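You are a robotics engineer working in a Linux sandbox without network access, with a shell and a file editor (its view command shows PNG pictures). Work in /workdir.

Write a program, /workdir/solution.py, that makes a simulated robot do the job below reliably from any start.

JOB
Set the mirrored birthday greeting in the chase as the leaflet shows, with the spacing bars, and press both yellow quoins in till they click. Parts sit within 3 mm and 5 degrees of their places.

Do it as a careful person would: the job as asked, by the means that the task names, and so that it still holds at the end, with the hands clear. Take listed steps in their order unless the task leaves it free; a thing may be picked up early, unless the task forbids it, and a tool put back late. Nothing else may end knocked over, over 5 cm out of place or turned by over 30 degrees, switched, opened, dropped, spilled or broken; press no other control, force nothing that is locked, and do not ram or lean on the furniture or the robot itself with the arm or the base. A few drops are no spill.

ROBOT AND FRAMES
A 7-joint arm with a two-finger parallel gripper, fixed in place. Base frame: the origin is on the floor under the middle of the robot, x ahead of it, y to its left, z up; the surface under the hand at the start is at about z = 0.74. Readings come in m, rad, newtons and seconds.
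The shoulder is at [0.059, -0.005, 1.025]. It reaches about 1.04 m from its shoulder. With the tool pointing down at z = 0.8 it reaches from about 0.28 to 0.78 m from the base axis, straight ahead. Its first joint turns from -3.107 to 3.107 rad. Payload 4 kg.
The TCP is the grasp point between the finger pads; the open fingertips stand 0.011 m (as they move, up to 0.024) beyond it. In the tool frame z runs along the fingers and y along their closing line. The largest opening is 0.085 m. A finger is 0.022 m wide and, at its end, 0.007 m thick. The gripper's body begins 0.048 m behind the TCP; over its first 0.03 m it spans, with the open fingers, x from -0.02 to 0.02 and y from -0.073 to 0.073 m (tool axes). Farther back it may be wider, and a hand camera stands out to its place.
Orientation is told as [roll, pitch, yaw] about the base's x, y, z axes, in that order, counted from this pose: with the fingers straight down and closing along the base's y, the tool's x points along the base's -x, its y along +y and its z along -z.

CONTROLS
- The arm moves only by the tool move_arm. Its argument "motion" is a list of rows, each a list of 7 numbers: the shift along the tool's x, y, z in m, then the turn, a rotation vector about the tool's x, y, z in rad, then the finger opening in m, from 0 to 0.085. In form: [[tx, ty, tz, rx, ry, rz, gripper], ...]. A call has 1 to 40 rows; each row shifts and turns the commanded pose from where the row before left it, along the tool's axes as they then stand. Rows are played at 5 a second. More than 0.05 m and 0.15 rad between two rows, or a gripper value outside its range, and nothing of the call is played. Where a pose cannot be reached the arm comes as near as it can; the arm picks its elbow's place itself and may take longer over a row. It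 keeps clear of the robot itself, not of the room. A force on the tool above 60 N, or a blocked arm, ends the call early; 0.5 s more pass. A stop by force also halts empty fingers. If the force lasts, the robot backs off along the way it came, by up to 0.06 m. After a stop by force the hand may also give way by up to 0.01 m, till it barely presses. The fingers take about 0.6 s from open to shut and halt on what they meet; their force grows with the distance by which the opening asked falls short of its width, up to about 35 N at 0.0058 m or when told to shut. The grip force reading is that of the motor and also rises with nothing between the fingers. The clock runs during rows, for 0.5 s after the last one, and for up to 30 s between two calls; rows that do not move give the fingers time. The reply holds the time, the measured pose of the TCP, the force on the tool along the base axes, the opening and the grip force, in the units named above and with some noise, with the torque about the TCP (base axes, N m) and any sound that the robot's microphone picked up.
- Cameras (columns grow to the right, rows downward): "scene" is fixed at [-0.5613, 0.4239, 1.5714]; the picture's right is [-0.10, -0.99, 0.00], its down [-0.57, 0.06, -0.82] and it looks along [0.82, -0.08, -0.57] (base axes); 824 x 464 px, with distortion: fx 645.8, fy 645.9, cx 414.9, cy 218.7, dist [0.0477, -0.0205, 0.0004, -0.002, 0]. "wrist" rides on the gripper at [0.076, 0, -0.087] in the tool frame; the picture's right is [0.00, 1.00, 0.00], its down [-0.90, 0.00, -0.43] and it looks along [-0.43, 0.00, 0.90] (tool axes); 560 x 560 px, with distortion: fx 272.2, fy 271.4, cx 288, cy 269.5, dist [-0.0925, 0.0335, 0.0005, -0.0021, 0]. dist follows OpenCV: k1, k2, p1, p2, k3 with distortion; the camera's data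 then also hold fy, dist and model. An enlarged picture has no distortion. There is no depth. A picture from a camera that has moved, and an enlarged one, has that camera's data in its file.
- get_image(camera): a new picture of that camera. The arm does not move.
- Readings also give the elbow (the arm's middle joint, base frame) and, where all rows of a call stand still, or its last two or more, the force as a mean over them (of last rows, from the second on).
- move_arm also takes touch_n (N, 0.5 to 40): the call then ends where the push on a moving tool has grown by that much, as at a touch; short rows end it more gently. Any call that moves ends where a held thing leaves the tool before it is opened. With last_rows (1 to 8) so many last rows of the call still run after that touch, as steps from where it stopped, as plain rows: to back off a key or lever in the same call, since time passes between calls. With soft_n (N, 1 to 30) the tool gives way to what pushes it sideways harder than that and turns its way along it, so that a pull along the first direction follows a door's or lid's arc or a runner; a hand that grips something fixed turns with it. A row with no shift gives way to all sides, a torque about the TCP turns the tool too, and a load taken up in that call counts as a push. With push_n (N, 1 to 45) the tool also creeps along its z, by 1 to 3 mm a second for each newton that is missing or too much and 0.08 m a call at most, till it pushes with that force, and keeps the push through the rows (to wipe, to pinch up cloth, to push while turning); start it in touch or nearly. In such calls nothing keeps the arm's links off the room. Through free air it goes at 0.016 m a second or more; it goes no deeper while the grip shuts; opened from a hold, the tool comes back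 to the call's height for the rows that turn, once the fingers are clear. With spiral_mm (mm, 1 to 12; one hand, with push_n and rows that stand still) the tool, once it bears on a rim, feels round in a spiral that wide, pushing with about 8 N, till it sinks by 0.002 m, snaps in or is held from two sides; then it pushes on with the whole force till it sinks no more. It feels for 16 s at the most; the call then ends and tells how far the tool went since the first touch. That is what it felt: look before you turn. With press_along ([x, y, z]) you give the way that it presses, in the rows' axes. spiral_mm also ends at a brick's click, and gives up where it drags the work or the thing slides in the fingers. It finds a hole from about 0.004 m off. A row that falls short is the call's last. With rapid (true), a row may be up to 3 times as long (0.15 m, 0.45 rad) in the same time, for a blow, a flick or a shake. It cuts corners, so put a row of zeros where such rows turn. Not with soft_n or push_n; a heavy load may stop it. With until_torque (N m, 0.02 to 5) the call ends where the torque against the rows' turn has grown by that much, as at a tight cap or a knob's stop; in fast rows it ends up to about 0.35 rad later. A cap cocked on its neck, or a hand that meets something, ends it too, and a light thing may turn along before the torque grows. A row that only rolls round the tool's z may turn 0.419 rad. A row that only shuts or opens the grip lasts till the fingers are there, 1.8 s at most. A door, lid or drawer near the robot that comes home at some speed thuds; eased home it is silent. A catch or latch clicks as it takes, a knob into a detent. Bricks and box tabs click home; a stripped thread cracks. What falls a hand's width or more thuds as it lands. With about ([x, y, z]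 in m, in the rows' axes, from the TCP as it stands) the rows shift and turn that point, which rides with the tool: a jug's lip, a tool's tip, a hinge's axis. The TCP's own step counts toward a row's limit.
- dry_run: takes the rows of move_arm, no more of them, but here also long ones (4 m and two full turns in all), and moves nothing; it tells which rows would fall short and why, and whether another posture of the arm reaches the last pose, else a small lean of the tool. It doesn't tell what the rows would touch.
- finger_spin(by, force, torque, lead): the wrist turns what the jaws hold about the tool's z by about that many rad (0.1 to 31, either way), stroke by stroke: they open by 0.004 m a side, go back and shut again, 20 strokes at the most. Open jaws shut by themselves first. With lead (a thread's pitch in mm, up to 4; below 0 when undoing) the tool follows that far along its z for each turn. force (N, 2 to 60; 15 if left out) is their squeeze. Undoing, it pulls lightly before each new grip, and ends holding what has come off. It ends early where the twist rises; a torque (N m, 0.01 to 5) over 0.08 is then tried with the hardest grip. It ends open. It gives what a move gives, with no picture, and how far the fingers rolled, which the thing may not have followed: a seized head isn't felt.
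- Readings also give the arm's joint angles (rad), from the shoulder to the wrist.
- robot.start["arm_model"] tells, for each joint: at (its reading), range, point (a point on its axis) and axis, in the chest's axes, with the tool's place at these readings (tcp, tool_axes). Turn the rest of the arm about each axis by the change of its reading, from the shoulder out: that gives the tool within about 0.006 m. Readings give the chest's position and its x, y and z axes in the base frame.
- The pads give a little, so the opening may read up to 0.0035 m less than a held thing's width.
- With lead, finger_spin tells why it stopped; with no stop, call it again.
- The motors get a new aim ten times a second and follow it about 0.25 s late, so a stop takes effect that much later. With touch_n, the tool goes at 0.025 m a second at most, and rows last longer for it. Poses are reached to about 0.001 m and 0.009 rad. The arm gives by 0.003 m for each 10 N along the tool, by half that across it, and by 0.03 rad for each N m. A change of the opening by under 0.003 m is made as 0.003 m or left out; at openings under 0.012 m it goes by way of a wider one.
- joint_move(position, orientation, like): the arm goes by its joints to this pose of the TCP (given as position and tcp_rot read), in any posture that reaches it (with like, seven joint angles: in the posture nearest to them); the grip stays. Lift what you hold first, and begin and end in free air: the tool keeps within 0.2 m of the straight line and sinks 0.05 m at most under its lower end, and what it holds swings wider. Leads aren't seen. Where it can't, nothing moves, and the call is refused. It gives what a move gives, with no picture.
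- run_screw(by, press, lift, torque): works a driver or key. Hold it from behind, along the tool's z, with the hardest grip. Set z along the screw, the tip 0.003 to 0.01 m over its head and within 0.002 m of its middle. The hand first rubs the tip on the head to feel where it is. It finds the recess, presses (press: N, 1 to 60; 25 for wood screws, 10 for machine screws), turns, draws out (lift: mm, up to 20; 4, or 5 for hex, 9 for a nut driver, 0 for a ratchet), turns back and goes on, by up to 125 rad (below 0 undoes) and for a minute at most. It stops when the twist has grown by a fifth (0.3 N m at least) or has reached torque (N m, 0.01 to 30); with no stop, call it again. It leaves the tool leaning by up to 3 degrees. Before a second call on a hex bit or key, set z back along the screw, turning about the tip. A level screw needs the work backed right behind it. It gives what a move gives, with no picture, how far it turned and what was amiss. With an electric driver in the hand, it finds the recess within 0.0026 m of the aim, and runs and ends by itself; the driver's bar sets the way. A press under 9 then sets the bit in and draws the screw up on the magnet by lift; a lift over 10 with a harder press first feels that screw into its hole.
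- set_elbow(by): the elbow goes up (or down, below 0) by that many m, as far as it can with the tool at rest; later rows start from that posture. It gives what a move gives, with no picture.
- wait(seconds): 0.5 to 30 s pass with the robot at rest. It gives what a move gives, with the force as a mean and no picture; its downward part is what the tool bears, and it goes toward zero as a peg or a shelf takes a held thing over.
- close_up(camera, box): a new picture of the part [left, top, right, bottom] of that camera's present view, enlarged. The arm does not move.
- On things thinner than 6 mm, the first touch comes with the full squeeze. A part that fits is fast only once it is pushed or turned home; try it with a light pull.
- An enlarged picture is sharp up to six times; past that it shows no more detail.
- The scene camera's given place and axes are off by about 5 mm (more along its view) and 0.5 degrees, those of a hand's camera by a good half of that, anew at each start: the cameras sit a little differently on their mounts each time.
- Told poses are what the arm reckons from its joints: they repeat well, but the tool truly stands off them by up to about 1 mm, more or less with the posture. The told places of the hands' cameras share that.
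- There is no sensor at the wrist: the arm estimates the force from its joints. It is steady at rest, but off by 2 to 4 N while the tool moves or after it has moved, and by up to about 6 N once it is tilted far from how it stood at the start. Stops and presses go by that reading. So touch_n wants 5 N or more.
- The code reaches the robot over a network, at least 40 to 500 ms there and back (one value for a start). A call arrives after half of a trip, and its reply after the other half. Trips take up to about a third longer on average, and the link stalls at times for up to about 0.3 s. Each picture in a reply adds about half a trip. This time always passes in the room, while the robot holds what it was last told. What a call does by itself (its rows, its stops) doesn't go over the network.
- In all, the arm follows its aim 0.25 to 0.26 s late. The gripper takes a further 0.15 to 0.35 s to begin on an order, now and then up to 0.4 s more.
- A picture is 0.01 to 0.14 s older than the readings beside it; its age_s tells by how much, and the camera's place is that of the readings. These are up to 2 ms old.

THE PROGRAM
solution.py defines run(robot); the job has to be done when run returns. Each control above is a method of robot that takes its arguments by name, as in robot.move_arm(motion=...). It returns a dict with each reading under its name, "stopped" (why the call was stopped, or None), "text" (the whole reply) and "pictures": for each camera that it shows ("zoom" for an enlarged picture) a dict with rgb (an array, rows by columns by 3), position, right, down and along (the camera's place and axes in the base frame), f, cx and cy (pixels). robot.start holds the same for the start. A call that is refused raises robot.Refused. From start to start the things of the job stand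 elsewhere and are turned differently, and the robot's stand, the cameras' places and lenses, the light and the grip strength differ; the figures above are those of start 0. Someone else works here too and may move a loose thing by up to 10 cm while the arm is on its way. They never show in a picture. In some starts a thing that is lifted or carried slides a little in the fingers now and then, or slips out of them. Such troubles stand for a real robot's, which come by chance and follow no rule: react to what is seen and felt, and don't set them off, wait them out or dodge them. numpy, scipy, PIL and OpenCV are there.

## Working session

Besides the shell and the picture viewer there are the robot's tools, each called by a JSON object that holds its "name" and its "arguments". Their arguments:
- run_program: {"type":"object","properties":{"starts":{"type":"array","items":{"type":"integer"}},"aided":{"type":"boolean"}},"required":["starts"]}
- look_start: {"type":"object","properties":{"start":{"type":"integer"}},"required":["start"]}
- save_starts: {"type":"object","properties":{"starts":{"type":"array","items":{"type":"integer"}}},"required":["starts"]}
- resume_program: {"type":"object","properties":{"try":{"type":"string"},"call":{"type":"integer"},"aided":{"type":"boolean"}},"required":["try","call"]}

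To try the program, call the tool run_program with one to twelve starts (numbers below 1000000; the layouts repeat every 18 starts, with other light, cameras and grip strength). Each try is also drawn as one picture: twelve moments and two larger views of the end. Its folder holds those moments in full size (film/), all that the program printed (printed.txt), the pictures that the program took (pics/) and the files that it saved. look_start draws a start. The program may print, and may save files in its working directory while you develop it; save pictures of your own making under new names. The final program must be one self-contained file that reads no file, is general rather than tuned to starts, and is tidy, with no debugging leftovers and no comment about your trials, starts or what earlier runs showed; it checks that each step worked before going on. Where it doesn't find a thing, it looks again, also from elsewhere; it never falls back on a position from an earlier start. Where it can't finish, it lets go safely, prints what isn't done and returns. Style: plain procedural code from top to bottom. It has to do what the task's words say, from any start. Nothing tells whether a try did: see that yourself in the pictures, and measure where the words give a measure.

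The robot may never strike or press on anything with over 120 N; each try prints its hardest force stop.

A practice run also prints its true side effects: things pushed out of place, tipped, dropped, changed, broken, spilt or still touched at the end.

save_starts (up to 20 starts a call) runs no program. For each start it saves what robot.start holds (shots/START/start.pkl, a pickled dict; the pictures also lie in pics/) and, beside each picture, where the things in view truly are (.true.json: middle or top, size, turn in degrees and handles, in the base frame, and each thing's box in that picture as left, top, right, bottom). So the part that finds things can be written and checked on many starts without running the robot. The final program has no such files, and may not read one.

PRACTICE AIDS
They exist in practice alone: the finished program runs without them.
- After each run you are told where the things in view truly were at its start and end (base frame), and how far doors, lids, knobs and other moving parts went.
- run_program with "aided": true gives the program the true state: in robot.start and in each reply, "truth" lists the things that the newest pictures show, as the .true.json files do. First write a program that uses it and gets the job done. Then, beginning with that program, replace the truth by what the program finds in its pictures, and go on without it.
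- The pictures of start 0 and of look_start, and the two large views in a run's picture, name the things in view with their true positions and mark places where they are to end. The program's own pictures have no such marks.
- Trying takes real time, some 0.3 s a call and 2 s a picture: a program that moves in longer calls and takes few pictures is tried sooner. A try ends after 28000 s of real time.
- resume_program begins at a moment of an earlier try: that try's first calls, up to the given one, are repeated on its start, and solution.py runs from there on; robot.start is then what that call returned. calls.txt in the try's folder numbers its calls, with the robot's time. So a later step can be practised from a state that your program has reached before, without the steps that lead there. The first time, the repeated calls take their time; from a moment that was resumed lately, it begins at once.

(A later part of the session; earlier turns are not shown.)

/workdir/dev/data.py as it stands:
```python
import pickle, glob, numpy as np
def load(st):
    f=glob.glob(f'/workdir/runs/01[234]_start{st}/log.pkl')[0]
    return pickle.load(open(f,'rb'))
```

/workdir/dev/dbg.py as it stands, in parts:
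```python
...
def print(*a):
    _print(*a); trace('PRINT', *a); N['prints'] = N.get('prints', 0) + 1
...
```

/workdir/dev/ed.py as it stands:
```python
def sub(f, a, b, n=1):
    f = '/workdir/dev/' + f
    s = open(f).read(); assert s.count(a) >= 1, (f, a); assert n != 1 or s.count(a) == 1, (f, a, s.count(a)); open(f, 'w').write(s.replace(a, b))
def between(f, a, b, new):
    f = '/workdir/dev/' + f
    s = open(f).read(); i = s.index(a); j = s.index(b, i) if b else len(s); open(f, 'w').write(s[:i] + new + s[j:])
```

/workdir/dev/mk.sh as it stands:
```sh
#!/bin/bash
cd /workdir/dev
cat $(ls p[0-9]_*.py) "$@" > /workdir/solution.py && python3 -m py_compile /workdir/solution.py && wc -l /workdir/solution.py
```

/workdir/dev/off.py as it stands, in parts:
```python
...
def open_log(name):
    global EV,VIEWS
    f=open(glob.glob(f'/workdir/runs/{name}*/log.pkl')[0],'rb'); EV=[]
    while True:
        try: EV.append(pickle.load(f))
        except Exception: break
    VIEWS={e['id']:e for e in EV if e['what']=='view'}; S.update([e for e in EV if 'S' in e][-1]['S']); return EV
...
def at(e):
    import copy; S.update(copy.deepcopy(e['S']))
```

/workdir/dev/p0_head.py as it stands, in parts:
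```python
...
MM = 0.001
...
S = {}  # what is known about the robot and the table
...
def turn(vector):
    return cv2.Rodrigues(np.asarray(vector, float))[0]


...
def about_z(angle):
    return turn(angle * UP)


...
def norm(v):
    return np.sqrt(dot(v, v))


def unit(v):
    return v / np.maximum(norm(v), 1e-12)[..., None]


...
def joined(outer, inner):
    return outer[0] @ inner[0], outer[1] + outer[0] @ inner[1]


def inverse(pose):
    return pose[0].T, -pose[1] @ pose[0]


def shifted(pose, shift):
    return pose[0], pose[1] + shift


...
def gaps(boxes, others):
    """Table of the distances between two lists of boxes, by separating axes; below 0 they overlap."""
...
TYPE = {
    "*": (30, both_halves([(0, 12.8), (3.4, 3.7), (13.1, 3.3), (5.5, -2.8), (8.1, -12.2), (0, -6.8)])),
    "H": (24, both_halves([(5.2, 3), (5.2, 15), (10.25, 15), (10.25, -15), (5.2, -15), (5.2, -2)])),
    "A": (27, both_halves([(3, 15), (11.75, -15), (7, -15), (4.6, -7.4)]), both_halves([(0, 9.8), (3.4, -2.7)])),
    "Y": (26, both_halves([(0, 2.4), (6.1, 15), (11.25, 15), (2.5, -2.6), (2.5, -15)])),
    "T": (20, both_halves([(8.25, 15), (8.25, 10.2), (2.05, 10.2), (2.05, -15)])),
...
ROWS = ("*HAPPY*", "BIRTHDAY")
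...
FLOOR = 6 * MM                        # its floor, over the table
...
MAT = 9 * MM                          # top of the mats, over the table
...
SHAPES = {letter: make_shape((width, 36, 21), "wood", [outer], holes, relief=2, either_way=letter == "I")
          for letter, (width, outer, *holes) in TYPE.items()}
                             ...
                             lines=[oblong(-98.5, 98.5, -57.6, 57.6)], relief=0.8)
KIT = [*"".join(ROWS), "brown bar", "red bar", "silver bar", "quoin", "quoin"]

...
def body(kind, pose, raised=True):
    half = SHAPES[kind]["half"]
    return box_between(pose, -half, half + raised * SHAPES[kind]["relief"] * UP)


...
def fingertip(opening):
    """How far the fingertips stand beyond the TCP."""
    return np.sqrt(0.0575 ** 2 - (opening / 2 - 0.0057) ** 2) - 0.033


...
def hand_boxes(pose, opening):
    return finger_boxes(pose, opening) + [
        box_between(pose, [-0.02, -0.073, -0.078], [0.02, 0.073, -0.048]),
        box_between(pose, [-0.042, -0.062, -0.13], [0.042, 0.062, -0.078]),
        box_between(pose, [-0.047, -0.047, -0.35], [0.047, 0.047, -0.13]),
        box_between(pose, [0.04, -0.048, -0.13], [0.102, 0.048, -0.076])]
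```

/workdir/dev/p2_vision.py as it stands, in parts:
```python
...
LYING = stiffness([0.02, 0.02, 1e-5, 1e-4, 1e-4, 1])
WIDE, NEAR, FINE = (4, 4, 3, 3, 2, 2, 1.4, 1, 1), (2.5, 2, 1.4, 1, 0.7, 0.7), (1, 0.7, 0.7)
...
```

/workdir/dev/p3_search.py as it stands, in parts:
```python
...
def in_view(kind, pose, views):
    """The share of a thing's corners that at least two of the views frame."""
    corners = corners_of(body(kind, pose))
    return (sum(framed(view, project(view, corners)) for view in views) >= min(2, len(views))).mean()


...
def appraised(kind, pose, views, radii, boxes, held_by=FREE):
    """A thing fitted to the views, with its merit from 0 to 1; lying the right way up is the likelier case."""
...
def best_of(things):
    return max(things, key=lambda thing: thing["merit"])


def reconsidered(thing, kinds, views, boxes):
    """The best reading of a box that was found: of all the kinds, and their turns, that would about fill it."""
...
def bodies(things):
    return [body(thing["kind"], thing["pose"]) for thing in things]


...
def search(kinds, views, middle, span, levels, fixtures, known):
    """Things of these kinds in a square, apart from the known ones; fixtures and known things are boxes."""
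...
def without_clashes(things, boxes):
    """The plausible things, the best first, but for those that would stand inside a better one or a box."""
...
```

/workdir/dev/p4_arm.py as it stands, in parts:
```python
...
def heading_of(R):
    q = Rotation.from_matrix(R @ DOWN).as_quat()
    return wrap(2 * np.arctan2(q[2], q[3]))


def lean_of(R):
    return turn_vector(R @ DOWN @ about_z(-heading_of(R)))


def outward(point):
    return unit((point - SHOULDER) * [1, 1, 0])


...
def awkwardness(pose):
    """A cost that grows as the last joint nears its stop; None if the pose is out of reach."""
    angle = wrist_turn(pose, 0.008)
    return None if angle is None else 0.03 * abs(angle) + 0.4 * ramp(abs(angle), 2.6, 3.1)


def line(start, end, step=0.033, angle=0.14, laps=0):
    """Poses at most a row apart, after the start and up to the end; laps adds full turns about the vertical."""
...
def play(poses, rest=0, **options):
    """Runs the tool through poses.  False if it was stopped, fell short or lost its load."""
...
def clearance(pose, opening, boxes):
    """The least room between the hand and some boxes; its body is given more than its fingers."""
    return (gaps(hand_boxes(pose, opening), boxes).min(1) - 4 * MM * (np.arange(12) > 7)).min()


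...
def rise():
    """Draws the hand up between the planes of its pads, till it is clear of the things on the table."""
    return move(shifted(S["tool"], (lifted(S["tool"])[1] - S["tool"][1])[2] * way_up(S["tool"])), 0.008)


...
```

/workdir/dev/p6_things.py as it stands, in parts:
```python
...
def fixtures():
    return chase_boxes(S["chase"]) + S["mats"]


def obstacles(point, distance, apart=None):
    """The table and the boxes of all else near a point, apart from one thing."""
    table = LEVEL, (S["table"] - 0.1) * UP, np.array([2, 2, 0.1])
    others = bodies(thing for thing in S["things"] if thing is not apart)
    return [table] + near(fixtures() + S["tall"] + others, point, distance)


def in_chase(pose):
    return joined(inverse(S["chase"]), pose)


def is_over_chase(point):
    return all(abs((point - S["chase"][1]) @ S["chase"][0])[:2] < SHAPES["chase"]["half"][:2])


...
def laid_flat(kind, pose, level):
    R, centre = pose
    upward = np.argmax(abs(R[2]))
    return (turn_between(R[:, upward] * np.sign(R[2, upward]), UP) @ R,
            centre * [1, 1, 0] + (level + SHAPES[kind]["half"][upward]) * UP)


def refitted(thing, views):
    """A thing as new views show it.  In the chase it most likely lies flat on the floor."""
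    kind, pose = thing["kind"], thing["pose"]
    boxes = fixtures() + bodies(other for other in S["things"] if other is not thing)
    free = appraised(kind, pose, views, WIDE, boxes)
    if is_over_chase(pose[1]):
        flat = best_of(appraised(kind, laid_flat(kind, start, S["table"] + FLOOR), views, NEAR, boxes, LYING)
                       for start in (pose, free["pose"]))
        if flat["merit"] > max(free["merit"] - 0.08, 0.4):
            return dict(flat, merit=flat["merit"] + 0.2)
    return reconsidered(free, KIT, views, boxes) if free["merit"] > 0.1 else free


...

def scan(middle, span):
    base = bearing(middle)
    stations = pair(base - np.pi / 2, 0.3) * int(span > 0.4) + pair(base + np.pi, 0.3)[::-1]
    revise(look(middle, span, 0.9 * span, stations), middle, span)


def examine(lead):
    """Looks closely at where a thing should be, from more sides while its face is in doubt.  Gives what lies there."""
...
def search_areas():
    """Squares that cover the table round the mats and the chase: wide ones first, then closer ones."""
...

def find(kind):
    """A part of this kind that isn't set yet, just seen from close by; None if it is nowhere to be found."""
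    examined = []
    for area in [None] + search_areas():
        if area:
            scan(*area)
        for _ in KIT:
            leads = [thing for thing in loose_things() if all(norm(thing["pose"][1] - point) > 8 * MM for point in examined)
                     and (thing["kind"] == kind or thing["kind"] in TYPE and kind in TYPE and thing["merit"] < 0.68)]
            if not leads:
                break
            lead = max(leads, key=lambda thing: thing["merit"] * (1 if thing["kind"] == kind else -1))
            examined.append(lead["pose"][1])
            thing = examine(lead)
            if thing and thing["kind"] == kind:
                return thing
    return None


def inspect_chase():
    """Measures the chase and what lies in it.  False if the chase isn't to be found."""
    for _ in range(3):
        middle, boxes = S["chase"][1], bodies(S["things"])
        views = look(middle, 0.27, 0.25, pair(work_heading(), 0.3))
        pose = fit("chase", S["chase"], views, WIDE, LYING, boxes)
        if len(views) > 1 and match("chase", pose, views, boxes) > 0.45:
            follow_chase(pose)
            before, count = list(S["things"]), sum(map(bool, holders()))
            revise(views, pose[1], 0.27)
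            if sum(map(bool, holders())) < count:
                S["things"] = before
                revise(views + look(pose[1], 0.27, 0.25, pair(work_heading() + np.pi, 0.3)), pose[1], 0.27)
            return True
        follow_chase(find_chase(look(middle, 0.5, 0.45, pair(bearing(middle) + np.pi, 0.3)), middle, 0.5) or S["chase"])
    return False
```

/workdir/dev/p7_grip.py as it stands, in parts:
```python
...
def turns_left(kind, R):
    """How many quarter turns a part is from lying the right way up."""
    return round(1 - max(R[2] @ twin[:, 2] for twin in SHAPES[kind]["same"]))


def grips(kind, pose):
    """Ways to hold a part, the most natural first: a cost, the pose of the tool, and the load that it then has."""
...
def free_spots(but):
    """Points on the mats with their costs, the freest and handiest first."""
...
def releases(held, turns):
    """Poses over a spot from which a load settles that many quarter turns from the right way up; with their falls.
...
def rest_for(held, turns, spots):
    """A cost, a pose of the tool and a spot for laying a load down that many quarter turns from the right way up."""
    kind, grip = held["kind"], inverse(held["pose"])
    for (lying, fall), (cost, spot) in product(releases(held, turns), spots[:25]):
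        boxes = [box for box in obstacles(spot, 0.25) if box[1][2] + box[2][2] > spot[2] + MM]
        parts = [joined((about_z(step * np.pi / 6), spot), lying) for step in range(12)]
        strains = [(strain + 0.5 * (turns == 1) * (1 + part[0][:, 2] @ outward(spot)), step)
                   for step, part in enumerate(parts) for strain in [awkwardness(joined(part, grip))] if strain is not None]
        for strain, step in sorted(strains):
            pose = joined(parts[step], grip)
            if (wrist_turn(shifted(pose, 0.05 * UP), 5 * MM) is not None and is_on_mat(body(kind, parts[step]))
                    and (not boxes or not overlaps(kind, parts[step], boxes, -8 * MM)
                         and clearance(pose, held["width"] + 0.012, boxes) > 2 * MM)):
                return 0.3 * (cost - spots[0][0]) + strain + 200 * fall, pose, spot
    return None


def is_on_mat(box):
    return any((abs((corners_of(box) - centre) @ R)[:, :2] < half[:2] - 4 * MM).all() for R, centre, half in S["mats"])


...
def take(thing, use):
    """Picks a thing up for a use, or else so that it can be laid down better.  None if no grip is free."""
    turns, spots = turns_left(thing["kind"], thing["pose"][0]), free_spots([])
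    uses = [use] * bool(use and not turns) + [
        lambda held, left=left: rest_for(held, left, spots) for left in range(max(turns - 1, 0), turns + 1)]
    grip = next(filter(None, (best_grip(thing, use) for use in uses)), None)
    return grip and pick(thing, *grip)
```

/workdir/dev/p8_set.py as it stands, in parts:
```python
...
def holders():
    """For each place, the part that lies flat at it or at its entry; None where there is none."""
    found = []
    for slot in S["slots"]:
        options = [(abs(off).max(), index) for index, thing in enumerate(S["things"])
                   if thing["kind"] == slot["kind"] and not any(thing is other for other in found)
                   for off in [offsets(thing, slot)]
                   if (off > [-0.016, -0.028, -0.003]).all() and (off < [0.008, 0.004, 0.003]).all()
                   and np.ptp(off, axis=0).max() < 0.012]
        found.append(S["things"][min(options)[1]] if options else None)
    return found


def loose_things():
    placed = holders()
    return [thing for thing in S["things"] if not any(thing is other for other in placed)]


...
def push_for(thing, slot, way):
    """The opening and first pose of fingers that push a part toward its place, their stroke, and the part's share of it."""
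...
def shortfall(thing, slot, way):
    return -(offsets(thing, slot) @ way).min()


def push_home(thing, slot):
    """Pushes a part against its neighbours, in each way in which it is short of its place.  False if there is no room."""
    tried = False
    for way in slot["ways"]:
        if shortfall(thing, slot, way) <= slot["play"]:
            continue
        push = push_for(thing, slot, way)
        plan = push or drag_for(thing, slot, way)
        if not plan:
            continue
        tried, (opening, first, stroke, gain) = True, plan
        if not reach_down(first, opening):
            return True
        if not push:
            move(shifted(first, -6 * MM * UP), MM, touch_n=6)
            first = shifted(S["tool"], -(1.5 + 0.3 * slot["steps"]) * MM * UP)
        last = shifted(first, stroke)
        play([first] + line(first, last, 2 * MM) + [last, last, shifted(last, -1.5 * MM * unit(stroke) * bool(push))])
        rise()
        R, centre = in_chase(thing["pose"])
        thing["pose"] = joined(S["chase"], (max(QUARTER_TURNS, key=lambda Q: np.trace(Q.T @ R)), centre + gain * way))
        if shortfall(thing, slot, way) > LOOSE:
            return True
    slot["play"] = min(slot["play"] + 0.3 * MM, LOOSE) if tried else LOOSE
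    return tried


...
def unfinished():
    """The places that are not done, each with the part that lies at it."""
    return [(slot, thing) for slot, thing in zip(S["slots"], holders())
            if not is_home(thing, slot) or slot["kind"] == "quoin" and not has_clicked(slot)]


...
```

View /workdir/runs/023_start36/film.png

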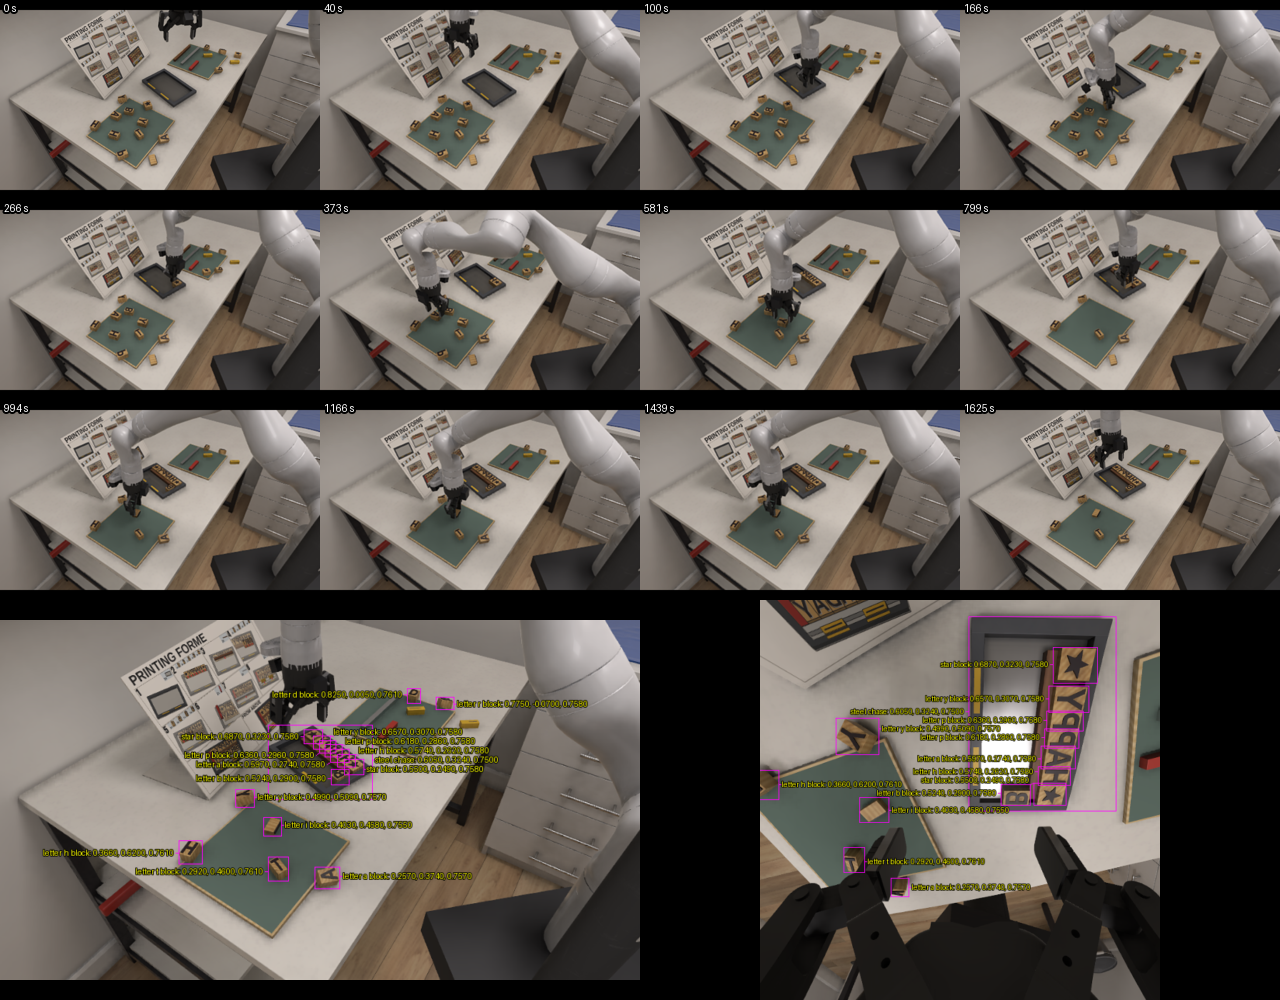

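```bash
cd /workdir/dev && cat > t18.py <<'EOF'
exec(open('/workdir/dev/off.py').read())
open_log('023_start36')
steps={e['step']:e for e in EV if e['what']=='step'}
for k in (17,19):
    at(steps[k]); 
    print('tall', S['tall'][0][1], S['tall'][0][2], S['tall'][0][0][:,2], 'chase', S['chase'][1])
    for slot,thing in unfinished()[:2]:
        if not thing: continue
        for way in slot['ways']:
            p=push_for(thing,slot,way); print(k,slot['kind'],way,shortfall(thing,slot,way),p and (p[0],in_chase(p[1])[1]*1e3))
        tall=S['tall']; S['tall']=[]
        p=push_for(thing,slot,X); print('  no tall',p and (p[0],in_chase(p[1])[1]*1e3,np.degrees(heading_of(in_chase(p[1])[0])), gaps(hand_boxes(p[1],p[0]),tall).T*1e3)); S['tall']=tall
# flip
e=[e for e in EV if e['what']=='revise' and 470<e['call']<500][-2:]
at(steps[25]); I=[t for t in S['things'] if t['kind']=='I'][0]
print(I['pose'], outward(I['pose'][1]))
spots=free_spots([])
import collections
C=collections.Counter()
boxes, own = obstacles(I["pose"][1], 0.25, I), [body('I', I["pose"])]
for cost,pose,held in grips('I',I['pose']):
    if held['askew']: continue
    rel=list(releases(held,0))
    if not rel: continue
    lean=np.degrees(norm(lean_of(pose[0])))
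    a=awkwardness(pose); c=clearance(pose,held['width'],boxes); g=inverse(held['pose'])
    print(f'{cost:.2f} lean {lean:.0f}', 'camup' if pose[0][2,0]>0 else 'camdown', 'toward' if pose[0][:,2]@outward(pose[1])>0 else 'away', (g[1]+g[0][:,2]*fingertip(held['width']))*1e3, a, f'{c*1e3:.1f}', bool(rest_for(held,0,spots)))
EOF
python3 t18.py
```

```text
tall [0.76 0.58 0.85] [0.23 0.17 0.08] [-0.53 -0.68  0.51] chase [0.61 0.32 0.75]
17 * [0. 1. 0.] -0.0004506652453822105 (0, array([-71.5 ,   7.08,  24.21]))
17 * [1. 0. 0.] 0.006028295879486348 None
  no tall None
tall [0.76 0.58 0.85] [0.23 0.17 0.08] [-0.53 -0.68  0.51] chase [0.61 0.32 0.75]
19 * [0. 1. 0.] -0.00031804668660445623 (0, array([-71.58,  12.43,  36.71]))
19 * [1. 0. 0.] 0.006088312488373569 None
  no tall None
19 brown bar [0. 1. 0.] -5.6328281209157977e-05 (0, array([ 3.96,  0.32, 29.71]))
19 brown bar [1. 0. 0.] 0.00504710781655765 None
  no tall None
(array([[ 0.  ,  0.87, -0.5 ],
       [ 0.  , -0.5 , -0.87],
       [-1.  , -0.  , -0.  ]]), array([0.4 , 0.46, 0.76])) [ 0.6  0.8 -0. ]
0.26 lean 30 camdown toward [ 4.  0. -0.] None -3.5 True
0.26 lean 30 camdown toward [ 2.  0. -0.] None -1.5 True
0.26 lean 30 camdown toward [0.5 0.  0. ] None 0.0 True
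0.29 lean 30 camdown toward [-1.  0.  0.] None 1.5 True
0.37 lean 30 camdown toward [4. 0. 4.] None -3.5 True
0.37 lean 30 camdown toward [2. 0. 4.] None -1.5 True
0.37 lean 30 camdown toward [0.5 0.  4. ] None 0.0 True
0.40 lean 45 camup toward [ 4.  0. -0.] None -5.8 True
0.40 lean 45 camup toward [ 2.  0. -0.] None -3.8 True
0.40 lean 45 camup toward [ 0.5  0.  -0. ] None -2.3 True
0.40 lean 45 camup toward [-1.  0. -0.] None -0.8 True
0.40 lean 45 camdown toward [ 4.  0. -0.] None -5.8 True
0.40 lean 45 camdown toward [ 2.  0. -0.] None -3.8 True
0.40 lean 45 camdown toward [ 0.5  0.  -0. ] None -2.3 True
0.40 lean 45 camdown toward [-1.  0. -0.] None -0.8 True
0.41 lean 30 camdown toward [-1.  0.  4.] None 1.5 True
0.41 lean 30 camdown toward [-3.  0.  0.] None 3.5 True
0.43 lean 45 camup toward [-3.  0. -0.] None 1.2 True
0.43 lean 45 camdown toward [-3.  0. -0.] None 1.2 True
0.50 lean 30 camdown toward [-4.5  0.   0. ] None 5.0 True
0.51 lean 45 camup toward [4. 0. 4.] None -5.8 True
0.51 lean 45 camup toward [2. 0. 4.] None -3.8 True
0.51 lean 45 camup toward [0.5 0.  4. ] None -2.3 True
0.51 lean 45 camup toward [-1.  0.  4.] None -0.8 True
0.51 lean 45 camdown toward [4. 0. 4.] None -5.8 True
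0.51 lean 45 camdown toward [2. 0. 4.] None -3.8 True
0.51 lean 45 camdown toward [0.5 0.  4. ] None -2.3 True
0.51 lean 45 camdown toward [-1.  0.  4.] None -0.8 True
0.52 lean 45 camup toward [-4.5  0.  -0. ] None 2.7 True
0.52 lean 45 camdown toward [-4.5  0.  -0. ] None 2.7 True
0.53 lean 60 camup toward [4. 0. 0.] None -7.5 True
0.53 lean 60 camup toward [2. 0. 0.] None -5.5 True
0.53 lean 60 camup toward [0.5 0.  0. ] None -4.0 True
0.53 lean 60 camup toward [-1.  0.  0.] None -2.5 True
0.53 lean 60 camup toward [-3.  0.  0.] None -0.5 True
0.53 lean 60 camdown toward [4. 0. 0.] None -39.3 True
0.53 lean 60 camdown toward [2. 0. 0.] None -38.3 True
0.53 lean 60 camdown toward [0.5 0.  0. ] None -37.6 True
0.53 lean 60 camdown toward [-1.  0.  0.] None -36.1 True
0.53 lean 60 camdown toward [-3.  0.  0.] None -34.1 True
0.53 lean 30 camdown toward [-3.  0.  4.] None 3.5 True
0.55 lean 45 camup toward [-3.  0.  4.] None 1.2 True
0.55 lean 45 camdown toward [-3.  0.  4.] None 1.2 True
0.57 lean 60 camup toward [-4.5  0.   0. ] None 1.0 True
0.57 lean 60 camdown toward [-4.5  0.   0. ] None -32.6 True
0.61 lean 45 camup toward [-6.  0. -0.] None 4.2 True
0.61 lean 45 camdown toward [-6.  0. -0.] None 4.2 True
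0.62 lean 30 camdown toward [-4.5  0.   4. ] None 5.0 True
0.64 lean 45 camup toward [-4.5  0.   4. ] None 2.7 True
0.64 lean 45 camdown toward [-4.5  0.   4. ] None 2.7 True
0.64 lean 60 camup toward [4. 0. 4.] None -7.5 True
0.64 lean 60 camup toward [2. 0. 4.] None -5.5 True
0.64 lean 60 camup toward [0.5 0.  4. ] None -4.0 True
0.64 lean 60 camup toward [-1.  0.  4.] None -2.5 True
0.64 lean 60 camup toward [-3.  0.  4.] None -0.5 True
0.64 lean 60 camup toward [ 4.  0. -4.] None -7.5 True
0.64 lean 60 camup toward [ 2.  0. -4.] None -5.5 True
0.64 lean 60 camup toward [ 0.5  0.  -4. ] None -4.0 True
0.64 lean 60 camup toward [-1.  0. -4.] None -2.5 True
0.64 lean 60 camup toward [-3.  0. -4.] None -0.5 True
0.64 lean 60 camdown toward [4. 0. 4.] None -35.9 True
0.64 lean 60 camdown toward [2. 0. 4.] None -34.9 True
0.64 lean 60 camdown toward [0.5 0.  4. ] None -34.1 True
0.64 lean 60 camdown toward [-1.  0.  4.] None -33.4 True
0.64 lean 60 camdown toward [-3.  0.  4.] None -32.4 True
0.64 lean 60 camdown toward [ 4.  0. -4.] None -41.1 True
0.64 lean 60 camdown toward [ 2.  0. -4.] None -39.1 True
0.64 lean 60 camdown toward [ 0.5  0.  -4. ] None -37.6 True
0.64 lean 60 camdown toward [-1.  0. -4.] None -36.1 True
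0.64 lean 60 camdown toward [-3.  0. -4.] None -34.1 True
0.66 lean 60 camup toward [-6.  0.  0.] None 2.5 True
0.66 lean 60 camdown toward [-6.  0.  0.] None -31.1 True
0.68 lean 60 camup toward [-4.5  0.   4. ] None 1.0 True
0.68 lean 60 camup toward [-4.5  0.  -4. ] None 1.0 True
0.68 lean 60 camdown toward [-4.5  0.   4. ] None -31.6 True
0.68 lean 60 camdown toward [-4.5  0.  -4. ] None -32.6 True
0.70 lean 45 camup toward [-7.4  0.  -0. ] None 5.6 True
0.70 lean 45 camdown toward [-7.4  0.  -0. ] None 5.6 True
0.73 lean 45 camup toward [-6.  0.  4.] None 4.2 True
0.73 lean 45 camdown toward [-6.  0.  4.] None 4.2 True
0.74 lean 60 camup toward [-7.4  0.   0. ] None 3.9 True
0.74 lean 60 camdown toward [-7.4  0.   0. ] None -29.7 True
0.77 lean 60 camup toward [-6.  0.  4.] None 2.5 True
0.77 lean 60 camup toward [-6.  0. -4.] None 2.5 True
0.77 lean 60 camdown toward [-6.  0.  4.] None -30.9 True
0.77 lean 60 camdown toward [-6.  0. -4.] None -31.1 True
0.81 lean 45 camup toward [-7.4  0.   4. ] None 5.6 True
0.81 lean 45 camdown toward [-7.4  0.   4. ] None 5.6 True
0.85 lean 60 camup toward [-7.4  0.   4. ] None 3.9 True
0.85 lean 60 camup toward [-7.4  0.  -4. ] None 3.9 True
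0.85 lean 60 camdown toward [-7.4  0.   4. ] None -29.7 True
0.85 lean 60 camdown toward [-7.4  0.  -4. ] None -29.7 True
```

```bash
cd /workdir/dev && cat ed.py && cat > e1.py <<'EOF'
from ed import *
sub('p8_set.py','''        play([first] + line(first, last, 2 * MM) + [last, last, shifted(last, -1.5 * MM * unit(stroke) * bool(push))])
        rise()''','''        back = shifted(last, -min(norm(stroke), 4 * MM) * unit(stroke) * bool(push))
        play([first] + line(first, last, 2 * MM) + [last, last, back])
        rise()''')
sub('p8_set.py','''np.ptp(off, axis=0).max() < 0.012]''','''np.ptp(off, axis=0).max() < 0.011 + 0.09 * SHAPES[slot["kind"]]["half"].max()]''')
sub('p7_grip.py','''0.5 * (turns == 1) * (1 + part[0][:, 2] @ outward(spot))''','''0.7 * abs(part[0][:, 2] @ outward(spot))''')
sub('p7_grip.py','''    """A cost, a pose of the tool and a spot for laying a load down that many quarter turns from the right way up."""''',
'''    """A cost, a pose of the tool and a spot for laying a load down that many quarter turns from the right way up.

    A part on its side is best laid facing across the arm, since the wrist can lean that way for the next turn.
    """''')
between('p6_things.py','def refitted(','def scan(','''def refitted(thing, kinds, views, span):
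    """A thing as new views show it.  In the chase it most likely lies flat on the floor."""
    kind, pose = thing["kind"], thing["pose"]
    boxes = fixtures() + bodies(other for other in S["things"] if other is not thing)
    free = appraised(kind, pose, views, WIDE, boxes)
    if is_over_chase(pose[1]):
        flat = best_of(appraised(kind, laid_flat(kind, start, S["table"] + FLOOR), views, NEAR, boxes, LYING)
                       for start in (pose, free["pose"]))
        if flat["merit"] > max(free["merit"] - 0.08, 0.4):
            return dict(flat, merit=flat["merit"] + 0.2)
    elif span > 1.5 * thing.get("span", span) and free["merit"] > 0.3 and norm(free["pose"][1] - pose[1]) < 5 * MM:
        return thing  # it hasn't moved, and was seen better before
    return dict(reconsidered(free, kinds, views, boxes) if free["merit"] > 0.1 else free, span=span)


def revise(views, middle, span):
    """Brings the list of things up to date with some views of a square."""
    kinds = [kind for kind, holder in zip(KIT_ORDER, holders()) if is_over_chase(middle) or not holder]
    kept, again = [], []
    for thing in S["things"]:
        centre = thing["pose"][1]
        seen = (len(views) > 1 and in_view(thing["kind"], thing["pose"], views) > 0.7
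                and abs(centre - middle)[:2].max() < span / 2 and is_over_chase(centre) <= is_over_chase(middle))
        (again if seen else kept).append(refitted(thing, kinds, views, span) if seen else thing)
    if len(views) > 1:
        known = kept + list(filter(is_sure, again))
        kinds = [kind for kind in kinds if "bar" not in kind
                 or not any(thing["kind"] == kind and thing["merit"] > 0.4 for thing in known)]
        levels = [FLOOR, FLOOR + 0.023] if is_over_chase(middle) else [0, MAT]
        again += search(kinds, views, middle, span, S["table"] + np.array(levels), fixtures(), bodies(known))
    S["things"] = kept + without_clashes(again, fixtures() + S["tall"] + bodies(kept))


''')
sub('p6_things.py','KIT_ORDER','KIT')
sub('p0_head.py','''KIT = [*"".join(ROWS), "brown bar", "red bar", "silver bar", "quoin", "quoin"]''','''KIT = [*ROWS[0], "brown bar", *ROWS[1], "red bar", "silver bar", "quoin", "quoin"]  # in the order of setting''')
between('p6_things.py','def find(','def inspect_chase(','''def find(kind):
    """A loose part of this kind, just seen from close by, or a block that has to be turned up to be read; else None."""
    examined = []

    def may_be(thing):
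        return thing["kind"] == kind or kind in TYPE and thing["kind"] in TYPE and turns_left(thing["kind"], thing["pose"][0])

    for area in [None] + search_areas():
        if area:
            scan(*area)
        for _ in KIT:
            leads = [thing for thing in loose_things() if all(norm(thing["pose"][1] - point) > 8 * MM for point in examined)
                     and (may_be(thing) or kind in TYPE and thing["kind"] in TYPE and thing["merit"] < 0.68)
                     and (thing["kind"] == kind or thing["merit"] > 0.33)]
            if not leads:
                break
            lead = max(leads, key=lambda thing: thing["merit"] if thing["kind"] == kind else -abs(thing["merit"] - 0.48))
            examined.append(lead["pose"][1])
            thing = examine(lead)
            if thing and may_be(thing):
                return thing
    return None


''')
EOF
python3 e1.py && cat > t19.py <<'EOF'
# staged side-lying blocks: is there a flip afterwards?
exec(open('/workdir/dev/off.py').read())
import copy
rng=np.random.default_rng(1)
for run in sys.argv[1:]:
    open_log(run); steps={e['step']:e for e in EV if e['what']=='step'}
    out=[]
    for trial in range(14):
        at(steps[0]); S['reply']={'joint angles':[0]*7}
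        L=[t for t in S['things'] if t['kind'] in TYPE and t['merit']>.4]; t=L[rng.integers(len(L))]
        if trial<3: t['kind']='I'
        Q=[turn(np.pi/2*Y),turn(-np.pi/2*Y),turn(np.pi/2*X),turn(np.pi*X)][rng.integers(4)]
        level=S['table']+MAT*is_on_mat(body(t['kind'],t['pose']))
        t['pose']=laid_flat(t['kind'],(about_z(rng.uniform(0,7))@Q,t['pose'][1]),level)
        seq=t['kind']+str(turns_left(t['kind'],t['pose'][0])); t0=time.time()
        for k in range(6):
            if not turns_left(t['kind'],t['pose'][0]): break
            pick=lambda thing,*g: g
            g=take(t,None)
            if not g: seq+='X'; break
            S['things']=[o for o in S['things'] if o is not t]; S['tool']=g[0]
            plan=next(filter(None,(rest_for(g[2],n,free_spots([])) for n in range(3))),None)
            t={'kind':t['kind'],'pose':laid_flat(t['kind'],joined(plan[1],g[2]['pose']),S['table']+MAT),'merit':.7}; S['things'].append(t); S['tool']=plan[1]
            seq+=str(turns_left(t['kind'],t['pose'][0]))
        out.append(f'{seq}({time.time()-t0:.0f})')
    print(run,*out)
EOF
timeout 550 python3 t19.py 023_start36 023_start39 & timeout 550 python3 t19.py 023_start43 023_start47; wait
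```

```text
def sub(f, a, b, n=1):
    f = '/workdir/dev/' + f
    s = open(f).read(); assert s.count(a) >= 1, (f, a); assert n != 1 or s.count(a) == 1, (f, a, s.count(a)); open(f, 'w').write(s.replace(a, b))
def between(f, a, b, new):
    f = '/workdir/dev/' + f
    s = open(f).read(); i = s.index(a); j = s.index(b, i) if b else len(s); open(f, 'w').write(s[:i] + new + s[j:])
023_start36 I10(0) I110(2) I110(2) H210(1) H10(0) D210(1) D10(0) T10(0) P10(1) P10(1) *210(1) B10(2) *210(1) H10(1)
023_start39 I10(1) I10(0) I10(0) H10(1) T10(0) I1X(2) T10(2) P10(0) H210(1) Y10(0) D10(0) *10(0) I1X(2) H10(0)
023_start43 I10(0) I110(2) I10(1) T210(1) P10(0) *210(1) *10(1) A10(0) R10(0) P10(3) R210(1) *10(2) D210(1) T110(3)
023_start47 I1110(4) I10(0) I10(1) A10(1) H10(0) I10(1) H10(2) I110(2) A210(2) *10(1) D110(2) *10(0) I10(1) A10(0)
```

```bash
cd /workdir/dev && echo "RES = ('023_start39', 44)" > j.py && ./mk.sh dbg.py j.py
```

```text
1796 /workdir/solution.py
```

{"name": "resume_program", "arguments": {"try": "023_start39", "call": 713}}

```text
start 39: the program ran to its end; ended at 1740 s after 71 calls; force stops 0; side effects: none; picture: runs/024_start39/film.png
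truly, at the start (base frame, m): steel chase middle [0.425, 0.381, 0.75], turned 34.0 degrees; star block middle [0.502, 0.018, 0.752], turned -26.0 degrees; letter h block middle [0.158, 0.572, 0.761], turned -48.0 degrees; letter a block middle [0.098, 0.585, 0.761], turned 29.0 degrees; letter p block middle [0.136, 0.449, 0.761], turned -145.0 degrees; letter p block middle [0.539, -0.015, 0.752], turned -56.0 degrees; letter y block middle [0.261, 0.573, 0.761], turned 28.0 degrees; star block middle [0.286, 0.633, 0.757], turned 19.0 degrees; letter b block middle [0.321, 0.528, 0.761], turned 158.0 degrees; letter i block middle [0.086, 0.489, 0.761], turned 15.0 degrees; letter r block middle [0.602, 0.002, 0.761], turned 46.0 degrees; letter t block middle [0.129, 0.528, 0.761], turned -148.0 degrees; letter h block middle [0.133, 0.677, 0.761], turned -11.0 degrees; letter d block middle [0.461, 0.163, 0.761], turned 51.0 degrees; letter a block middle [0.186, 0.477, 0.761], turned -180.0 degrees; letter y block middle [0.217, 0.647, 0.761], turned -39.0 degrees
truly, at the end (base frame, m): steel chase middle [0.425, 0.381, 0.75], turned 34.0 degrees; star block middle [0.348, 0.377, 0.758], turned 34.0 degrees; letter h block middle [0.449, 0.446, 0.758], turned 34.0 degrees; letter a block middle [0.428, 0.432, 0.758], turned 34.0 degrees; letter p block middle [0.408, 0.418, 0.758], turned 34.0 degrees; letter p block middle [0.391, 0.406, 0.758], turned 34.0 degrees; letter y block middle [0.371, 0.393, 0.758], turned 34.0 degrees; star block middle [0.471, 0.461, 0.758], turned 34.0 degrees; letter b block middle [0.501, 0.424, 0.758], turned 34.0 degrees; letter i block middle [0.487, 0.414, 0.758], turned 34.0 degrees; letter r block middle [0.473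, 0.404, 0.758], turned 34.0 degrees; letter t block middle [0.455, 0.392, 0.758], turned 34.0 degrees; letter h block middle [0.437, 0.38, 0.758], turned 34.0 degrees; letter d block middle [0.417, 0.366, 0.758], turned 34.0 degrees; letter a block middle [0.396, 0.351, 0.758], turned 34.0 degrees; letter y block middle [0.374, 0.336, 0.758], turned 34.0 degrees
left: []
steps 51 calls 784 views 18 cpu 12
```

```bash
cd /workdir/dev && cut -c1-260 /workdir/runs/024_start39/trace.txt | sed 's/| .:[0-9.]* in([^|]*//g' | head -120
```

```text
RESUME /workdir/runs/023_start39/log.pkl 44
       714 wait 0 t 1594.3 p [344.2 418.1 912.4] F [0.1, -0.8, -1.1] w 0.0852 j [-0.13 -0.44]  
STEP 44 call 714 slot 17 silver bar sil:1.06 in(0.8,-47.8,3.0) y179.7 t0 [  0.75 -14.99  -0.02] cpu 1
  push_for None
  drag_for 0.007427267797773632
       715 move 8 t 1596.9 p [  0.4 -48.   50.3] F [0.8, -2.4, -0.2] w 0.0 j [-0.11 -0.2 ]  
       716 move 5 touch_n=7 t 1598.8 p [  0.5 -47.4  36.5] F [-0.2, -1.3, -0.6] w 0.0 j [-0.1  -0.21]  
       717 move 7 touch_n=6 t 1601.1 p [  0.7 -47.6  34.2] F [-0.1, -1.2, -0.4] w 0.0 j [-0.1  -0.21] stopped in row 7: the force on the tool changed by as much as was aske 
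       718 move 8 t 1603.5 p [  1.4 -41.7  34.2] F [0.1, -3.7, 3.4] w 0.0 j [-0.1  -0.22]  
       719 move 4 t 1605.1 p [  1.1 -41.4  63.4] F [-0.3, -2.0, -0.3] w 0.0 j [-0.11 -0.21]  
       720 move 9 t 1607.8 p [429.4 294.  912.1] F [0.0, -1.0, -0.8] w 0.0848 j [-0.14 -0.13]  
       722 move 10 t 1611.0 p [343.4 416.8 912.2] F [1.2, -1.4, -1.7] w 0.0848 j [-0.15 -0.44]  
    chase [0.04 0.09] 0.00
    revise [0, 1] 0.27 0.8s 22 > 22 sil:1.03 in(0.6,-42.5,3.0) y177.4 t0 | T:0.96 i
  inspect_chase True
STEP 45 call 723 slot 17 silver bar sil:1.03 in(0.6,-42.5,3.0) y177.4 t0 [  0.2  -13.51  -0.02] cpu 3
  push_for (0.055, array([ -6.39, -84.64,   9.48]), array([-0.  , 10.54,  0.  ]), 180)
       724 move 9 t 1615.1 p [467.4 307.8 795.2] F [0.9, 0.5, 0.6] w 0.0549 j [-0.13 -0.14]  
       725 move 7 touch_n=7 t 1617.3 p [467.3 308.6 775.5] F [0.3, -0.7, 1.3] w 0.0549 j [-0.12 -0.14]  
       726 move 10 t 1620.0 p [462.7 314.6 775.5] F [1.0, -1.4, -0.3] w 0.0549 j [-0.12 -0.16]  
       727 move 5 t 1621.9 p [462.6 314.8 810.5] F [0.3, -1.0, 0.5] w 0.0549 j [-0.13 -0.15]  
       728 move 9 t 1624.9 p [428.7 294.5 912.6] F [-0.4, -1.2, -1.2] w 0.0848 j [-0.16 -0.15]  
       730 move 10 t 1628.2 p [343.5 417.8 912. ] F [-0.5, -0.8, -0.3] w 0.0848 j [-0.17 -0.45]  
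    chase [ 0.04 -0.19] -0.01
    revise [2, 3] 0.27 0.9s 22 > 22 red:1.09 in(-89.8,15.5,3.0) y179.9 t0 | sil:1.02 in(0.7,-33.0,3.0) y179.9 t0 | Y:
  inspect_chase True
STEP 46 call 731 slot 18 quoin None None cpu 4
       732 move 18 t 1634.1 p [546.1  47.  862.1] F [0.2, -1.0, -0.5] w 0.0848 j [-0.18  0.59]  
       734 move 10 t 1637.4 p [429.3 158.1 861.8] F [0.1, -0.8, 0.5] w 0.0848 j [-0.2   0.27]  
    revise [4, 5] 0.15 0.1s 22 > 22 quo:0.91 at(525.0,141.2,18.0) y46.8 t0
  examine quo:0.91 at(525.0,141.2,18.0) y46.8 t0
  find quo:0.91 at(525.0,141.2,18.0) y46.8 t0
  pick quo:0.91 at(525.0,141.2,18.0) y46.8 t0 lean 0 w 16 open 34 askew 0 tip [ 0.   0.  -1.5]
       736 move 7 t 1640.9 p [525.3 140.9 799.4] F [-0.7, -1.8, 0.3] w 0.0341 j [-0.17  0.38]  
       737 move 7 touch_n=7 t 1643.1 p [524.7 141.2 780.7] F [1.0, -0.8, -0.6] w 0.0341 j [-0.16  0.37]  
       738 move 3 t 1644.9 p [524.5 141.2 780.5] F [1.0, -0.9, -0.5] w 0.016 j [-0.16  0.37]  
       739 move 6 t 1646.9 p [523.7 141.4 822.2] F [-1.5, -1.0, -1.3] w 0.016 j [-0.18  0.38]  
  picked True
  take True
       740 move 11 t 1649.9 p [ 45.4 -54.9  56.3] F [1.6, -0.6, 0.1] w 0.016 j [-0.29  0.1 ]  
    load 6 True shift [-0.52 -0.44  0.72] turn [-0.01  0.13 -0.02]
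    chase [-0.04  0.21] 0.01
       742 move 1 t 1651.7 p [ 46.2 -56.9  56.6] F [0.8, -1.0, 0.0] w 0.016 j [-0.29  0.1 ]  
       743 move 21 touch_n=9 t 1656.7 p [ 45.7 -50.3  35.2] F [-0.1, -1.1, -2.3] w 0.016 j [-0.08 -0.16]  
       744 move 3 t 1658.5 p [ 46.4 -50.   35.3] F [-0.1, -1.1, -1.7] w 0.0189 j [-0.08 -0.16]  
       745 move 4 t 1660.2 p [ 46.5 -49.8  65.4] F [0.3, -1.1, -1.4] w 0.0189 j [-0.08 -0.16]  
  enter True
  lay_aside None
       746 move 10 t 1663.0 p [429.  293.8 912.2] F [-0.2, -0.3, -0.9] w 0.0852 j [-0.1  -0.12]  
       748 move 10 t 1666.4 p [344.4 417.4 912.8] F [0.6, -1.4, 0.1] w 0.0852 j [-0.12 -0.43]  
    chase [-0.12 -0.  ] -0.00
    revise [7, 8] 0.27 1.0s 22 > 22 red:1.11 in(-89.8,15.5,3.0) y179.8 t0 | sil:1.07 in(0.6,-32.8,3.0) y179.9 t0 | H:1
  inspect_chase True
STEP 47 call 749 slot 18 quoin quo:0.86 in(45.5,-48.9,6.3) y0.4 t4 [-0.59 -0.52  1.17] cpu 6
       750 move 9 t 1670.5 p [ 45.8 -49.5  52.1] F [1.2, -0.5, 0.0] w 0.0 j [-0.1  -0.17]  
       751 move 4 touch_n=7 t 1672.1 p [ 45.2 -49.8  40.1] F [-0.4, -1.4, -0.2] w 0.0 j [-0.1  -0.17]  
       752 move 10 push_n=15 t 1674.9 p [ 46.1 -49.2  37.1] F [-4.0, -5.7, 16.2] w 0.0 j [-0.1  -0.18]  snap
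       753 move 4 t 1676.5 p [ 45.2 -49.4  54.9] F [0.9, -1.6, -0.7] w 0.0 j [-0.1  -0.17]  
       754 move 10 t 1679.4 p [428.7 293.  905.2] F [1.2, -0.5, 0.8] w 0.0848 j [-0.13 -0.14]  
       756 move 10 t 1682.7 p [343.6 417.1 908.2] F [-0.6, -2.5, 0.3] w 0.0848 j [-0.14 -0.44]  
    chase [0.02 0.02] 0.00
    revise [9, 10] 0.27 0.9s 22 > 22 red:1.11 in(-89.7,15.5,3.0) y179.8 t0 | sil:1.06 in(0.5,-32.8,3.0) y179.9 t0 | B:1
  inspect_chase True
STEP 48 call 757 slot 19 quoin None None cpu 7
       758 move 19 t 1688.8 p [506.5  -3.9 849. ] F [0.3, -1.3, -0.4] w 0.0848 j [-0.3   1.12]  
       760 move 10 t 1692.1 p [350.6  37.2 850.1] F [0.1, -1.2, 0.9] w 0.0848 j [-0.34  0.98]  
    revise [11, 12] 0.15 0.1s 22 > 22 quo:0.84 at(441.3,68.0,9.4) y75.3 t1
  examine quo:0.84 at(441.3,68.0,9.4) y75.3 t1
  find quo:0.84 at(441.3,68.0,9.4) y75.3 t1
  pick quo:0.84 at(441.3,68.0,9.4) y75.3 t1 lean 1 w 16 open 34 askew 0 tip [ 0.   0.  -1.5]
       762 move 7 t 1695.9 p [441.5  68.1 796.5] F [0.4, -1.0, 1.0] w 0.0335 j [-0.26  0.87]  
       763 move 9 touch_n=7 t 1698.5 p [441.2  67.8 771.3] F [1.0, -2.2, -1.9] w 0.0335 j [-0.22  0.84]  
       764 move 3 t 1700.3 p [441.7  68.8 771.2] F [1.8, -1.7, -0.3] w 0.016 j [-0.22  0.84]  
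       765 move 7 t 1702.5 p [441.6  69.  820.5] F [1.8, -1.8, -0.9] w 0.016 j [-0.28  0.88]  
  picked True
  take True
       766 move 12 t 1705.7 p [-46.7 -55.7  55.4] F [-0.2, -1.8, 0.0] w 0.016 j [-0.29  0.18]  
    load 13 True shift [-1.71 -0.66  0.74] turn [ 0.01  0.13 -0.2 ]
    chase [-0.03 -0.09] -0.01
       768 move 1 t 1707.2 p [-44.4 -56.7  55.1] F [-0.1, -1.8, -0.1] w 0.016 j [-0.29  0.18]  
       769 move 21 touch_n=9 t 1712.2 p [-44.3 -50.2  34.6] F [1.0, -0.8, -0.6] w 0.016 j [-0.02 -0.14]  
       770 move 3 t 1713.8 p [-44.3 -50.2  34.6] F [1.2, -1.3, 0.0] w 0.0189 j [-0.02 -0.14]  
       771 move 4 t 1715.4 p [-44.8 -50.5  64.6] F [-0.1, -0.9, 0.7] w 0.0189 j [-0.02 -0.14]  
  enter True
  lay_aside None
       772 move 9 t 1718.0 p [428.8 294.3 913. ] F [-1.4, -2.3, 1.3] w 0.0852 j [-0.   -0.08]  
       774 move 10 t 1721.2 p [343.4 417.7 911.9] F [0.2, -0.9, 0.6] w 0.0852 j [-0.03 -0.39]  
    chase [ 0.16 -0.1 ] -0.04
    revise [14, 15] 0.27 1.2s 22 > 22 red:1.12 in(-89.8,15.4,3.0) y179.8 t0 | sil:1.09 in(0.6,-32.8,3.0) y-180.0 t0 |
  inspect_chase True
STEP 49 call 775 slot 19 quoin quo:0.65 in(-46.1,-48.6,6.5) y0.2 t4 [-0.15 -0.15  1.35] cpu 10
       776 move 8 t 1725.4 p [-45.8 -49.1  52.1] F [-0.2, 0.4, 0.1] w 0.0 j [-0.03 -0.15]  
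       777 move 4 touch_n=7 t 1727.0 p [-45.9 -48.6  40.4] F [0.6, -0.4, 1.1] w 0.0 j [-0.03 -0.15]  
       778 move 10 push_n=15 t 1729.9 p [-45.3 -48.6  37.1] F [-0.5, -2.7, 15.3] w 0.0 j [-0.03 -0.15]  snap
       779 move 4 t 1731.5 p [-46.  -48.7  57.2] F [1.0, -1.0, -1.6] w 0.0 j [-0.03 -0.15]  
       780 move 9 t 1734.1 p [428.9 293.5 907.2] F [1.8, -1.5, -0.3] w 0.0848 j [-0.04 -0.09]  
       782 move 10 t 1737.3 p [343.9 417.5 908.3] F [0.5, -1.4, -0.3] w 0.0848 j [-0.06 -0.4 ]  
    chase [-0.07  0.16] 0.03
    revise [16, 17] 0.27 1.4s 22 > 22 red:1.13 in(-89.8,15.4,3.0) y179.9 t0 | sil:1.05 in(0.6,-33.0,3.0) y179.9 t0 | quo:0.99 in(46.0,-49.5,4.5) y0.5 t0 | 
  inspect_chase True
       784 move 1 t 1740.3 p [344.1 417.7 904.8] F [0.8, -1.1, 0.0] w 0.0848 j [-0.06 -0.4 ]  
PRINT left: []
PRINT steps 51 calls 784 views 18 cpu 12
```

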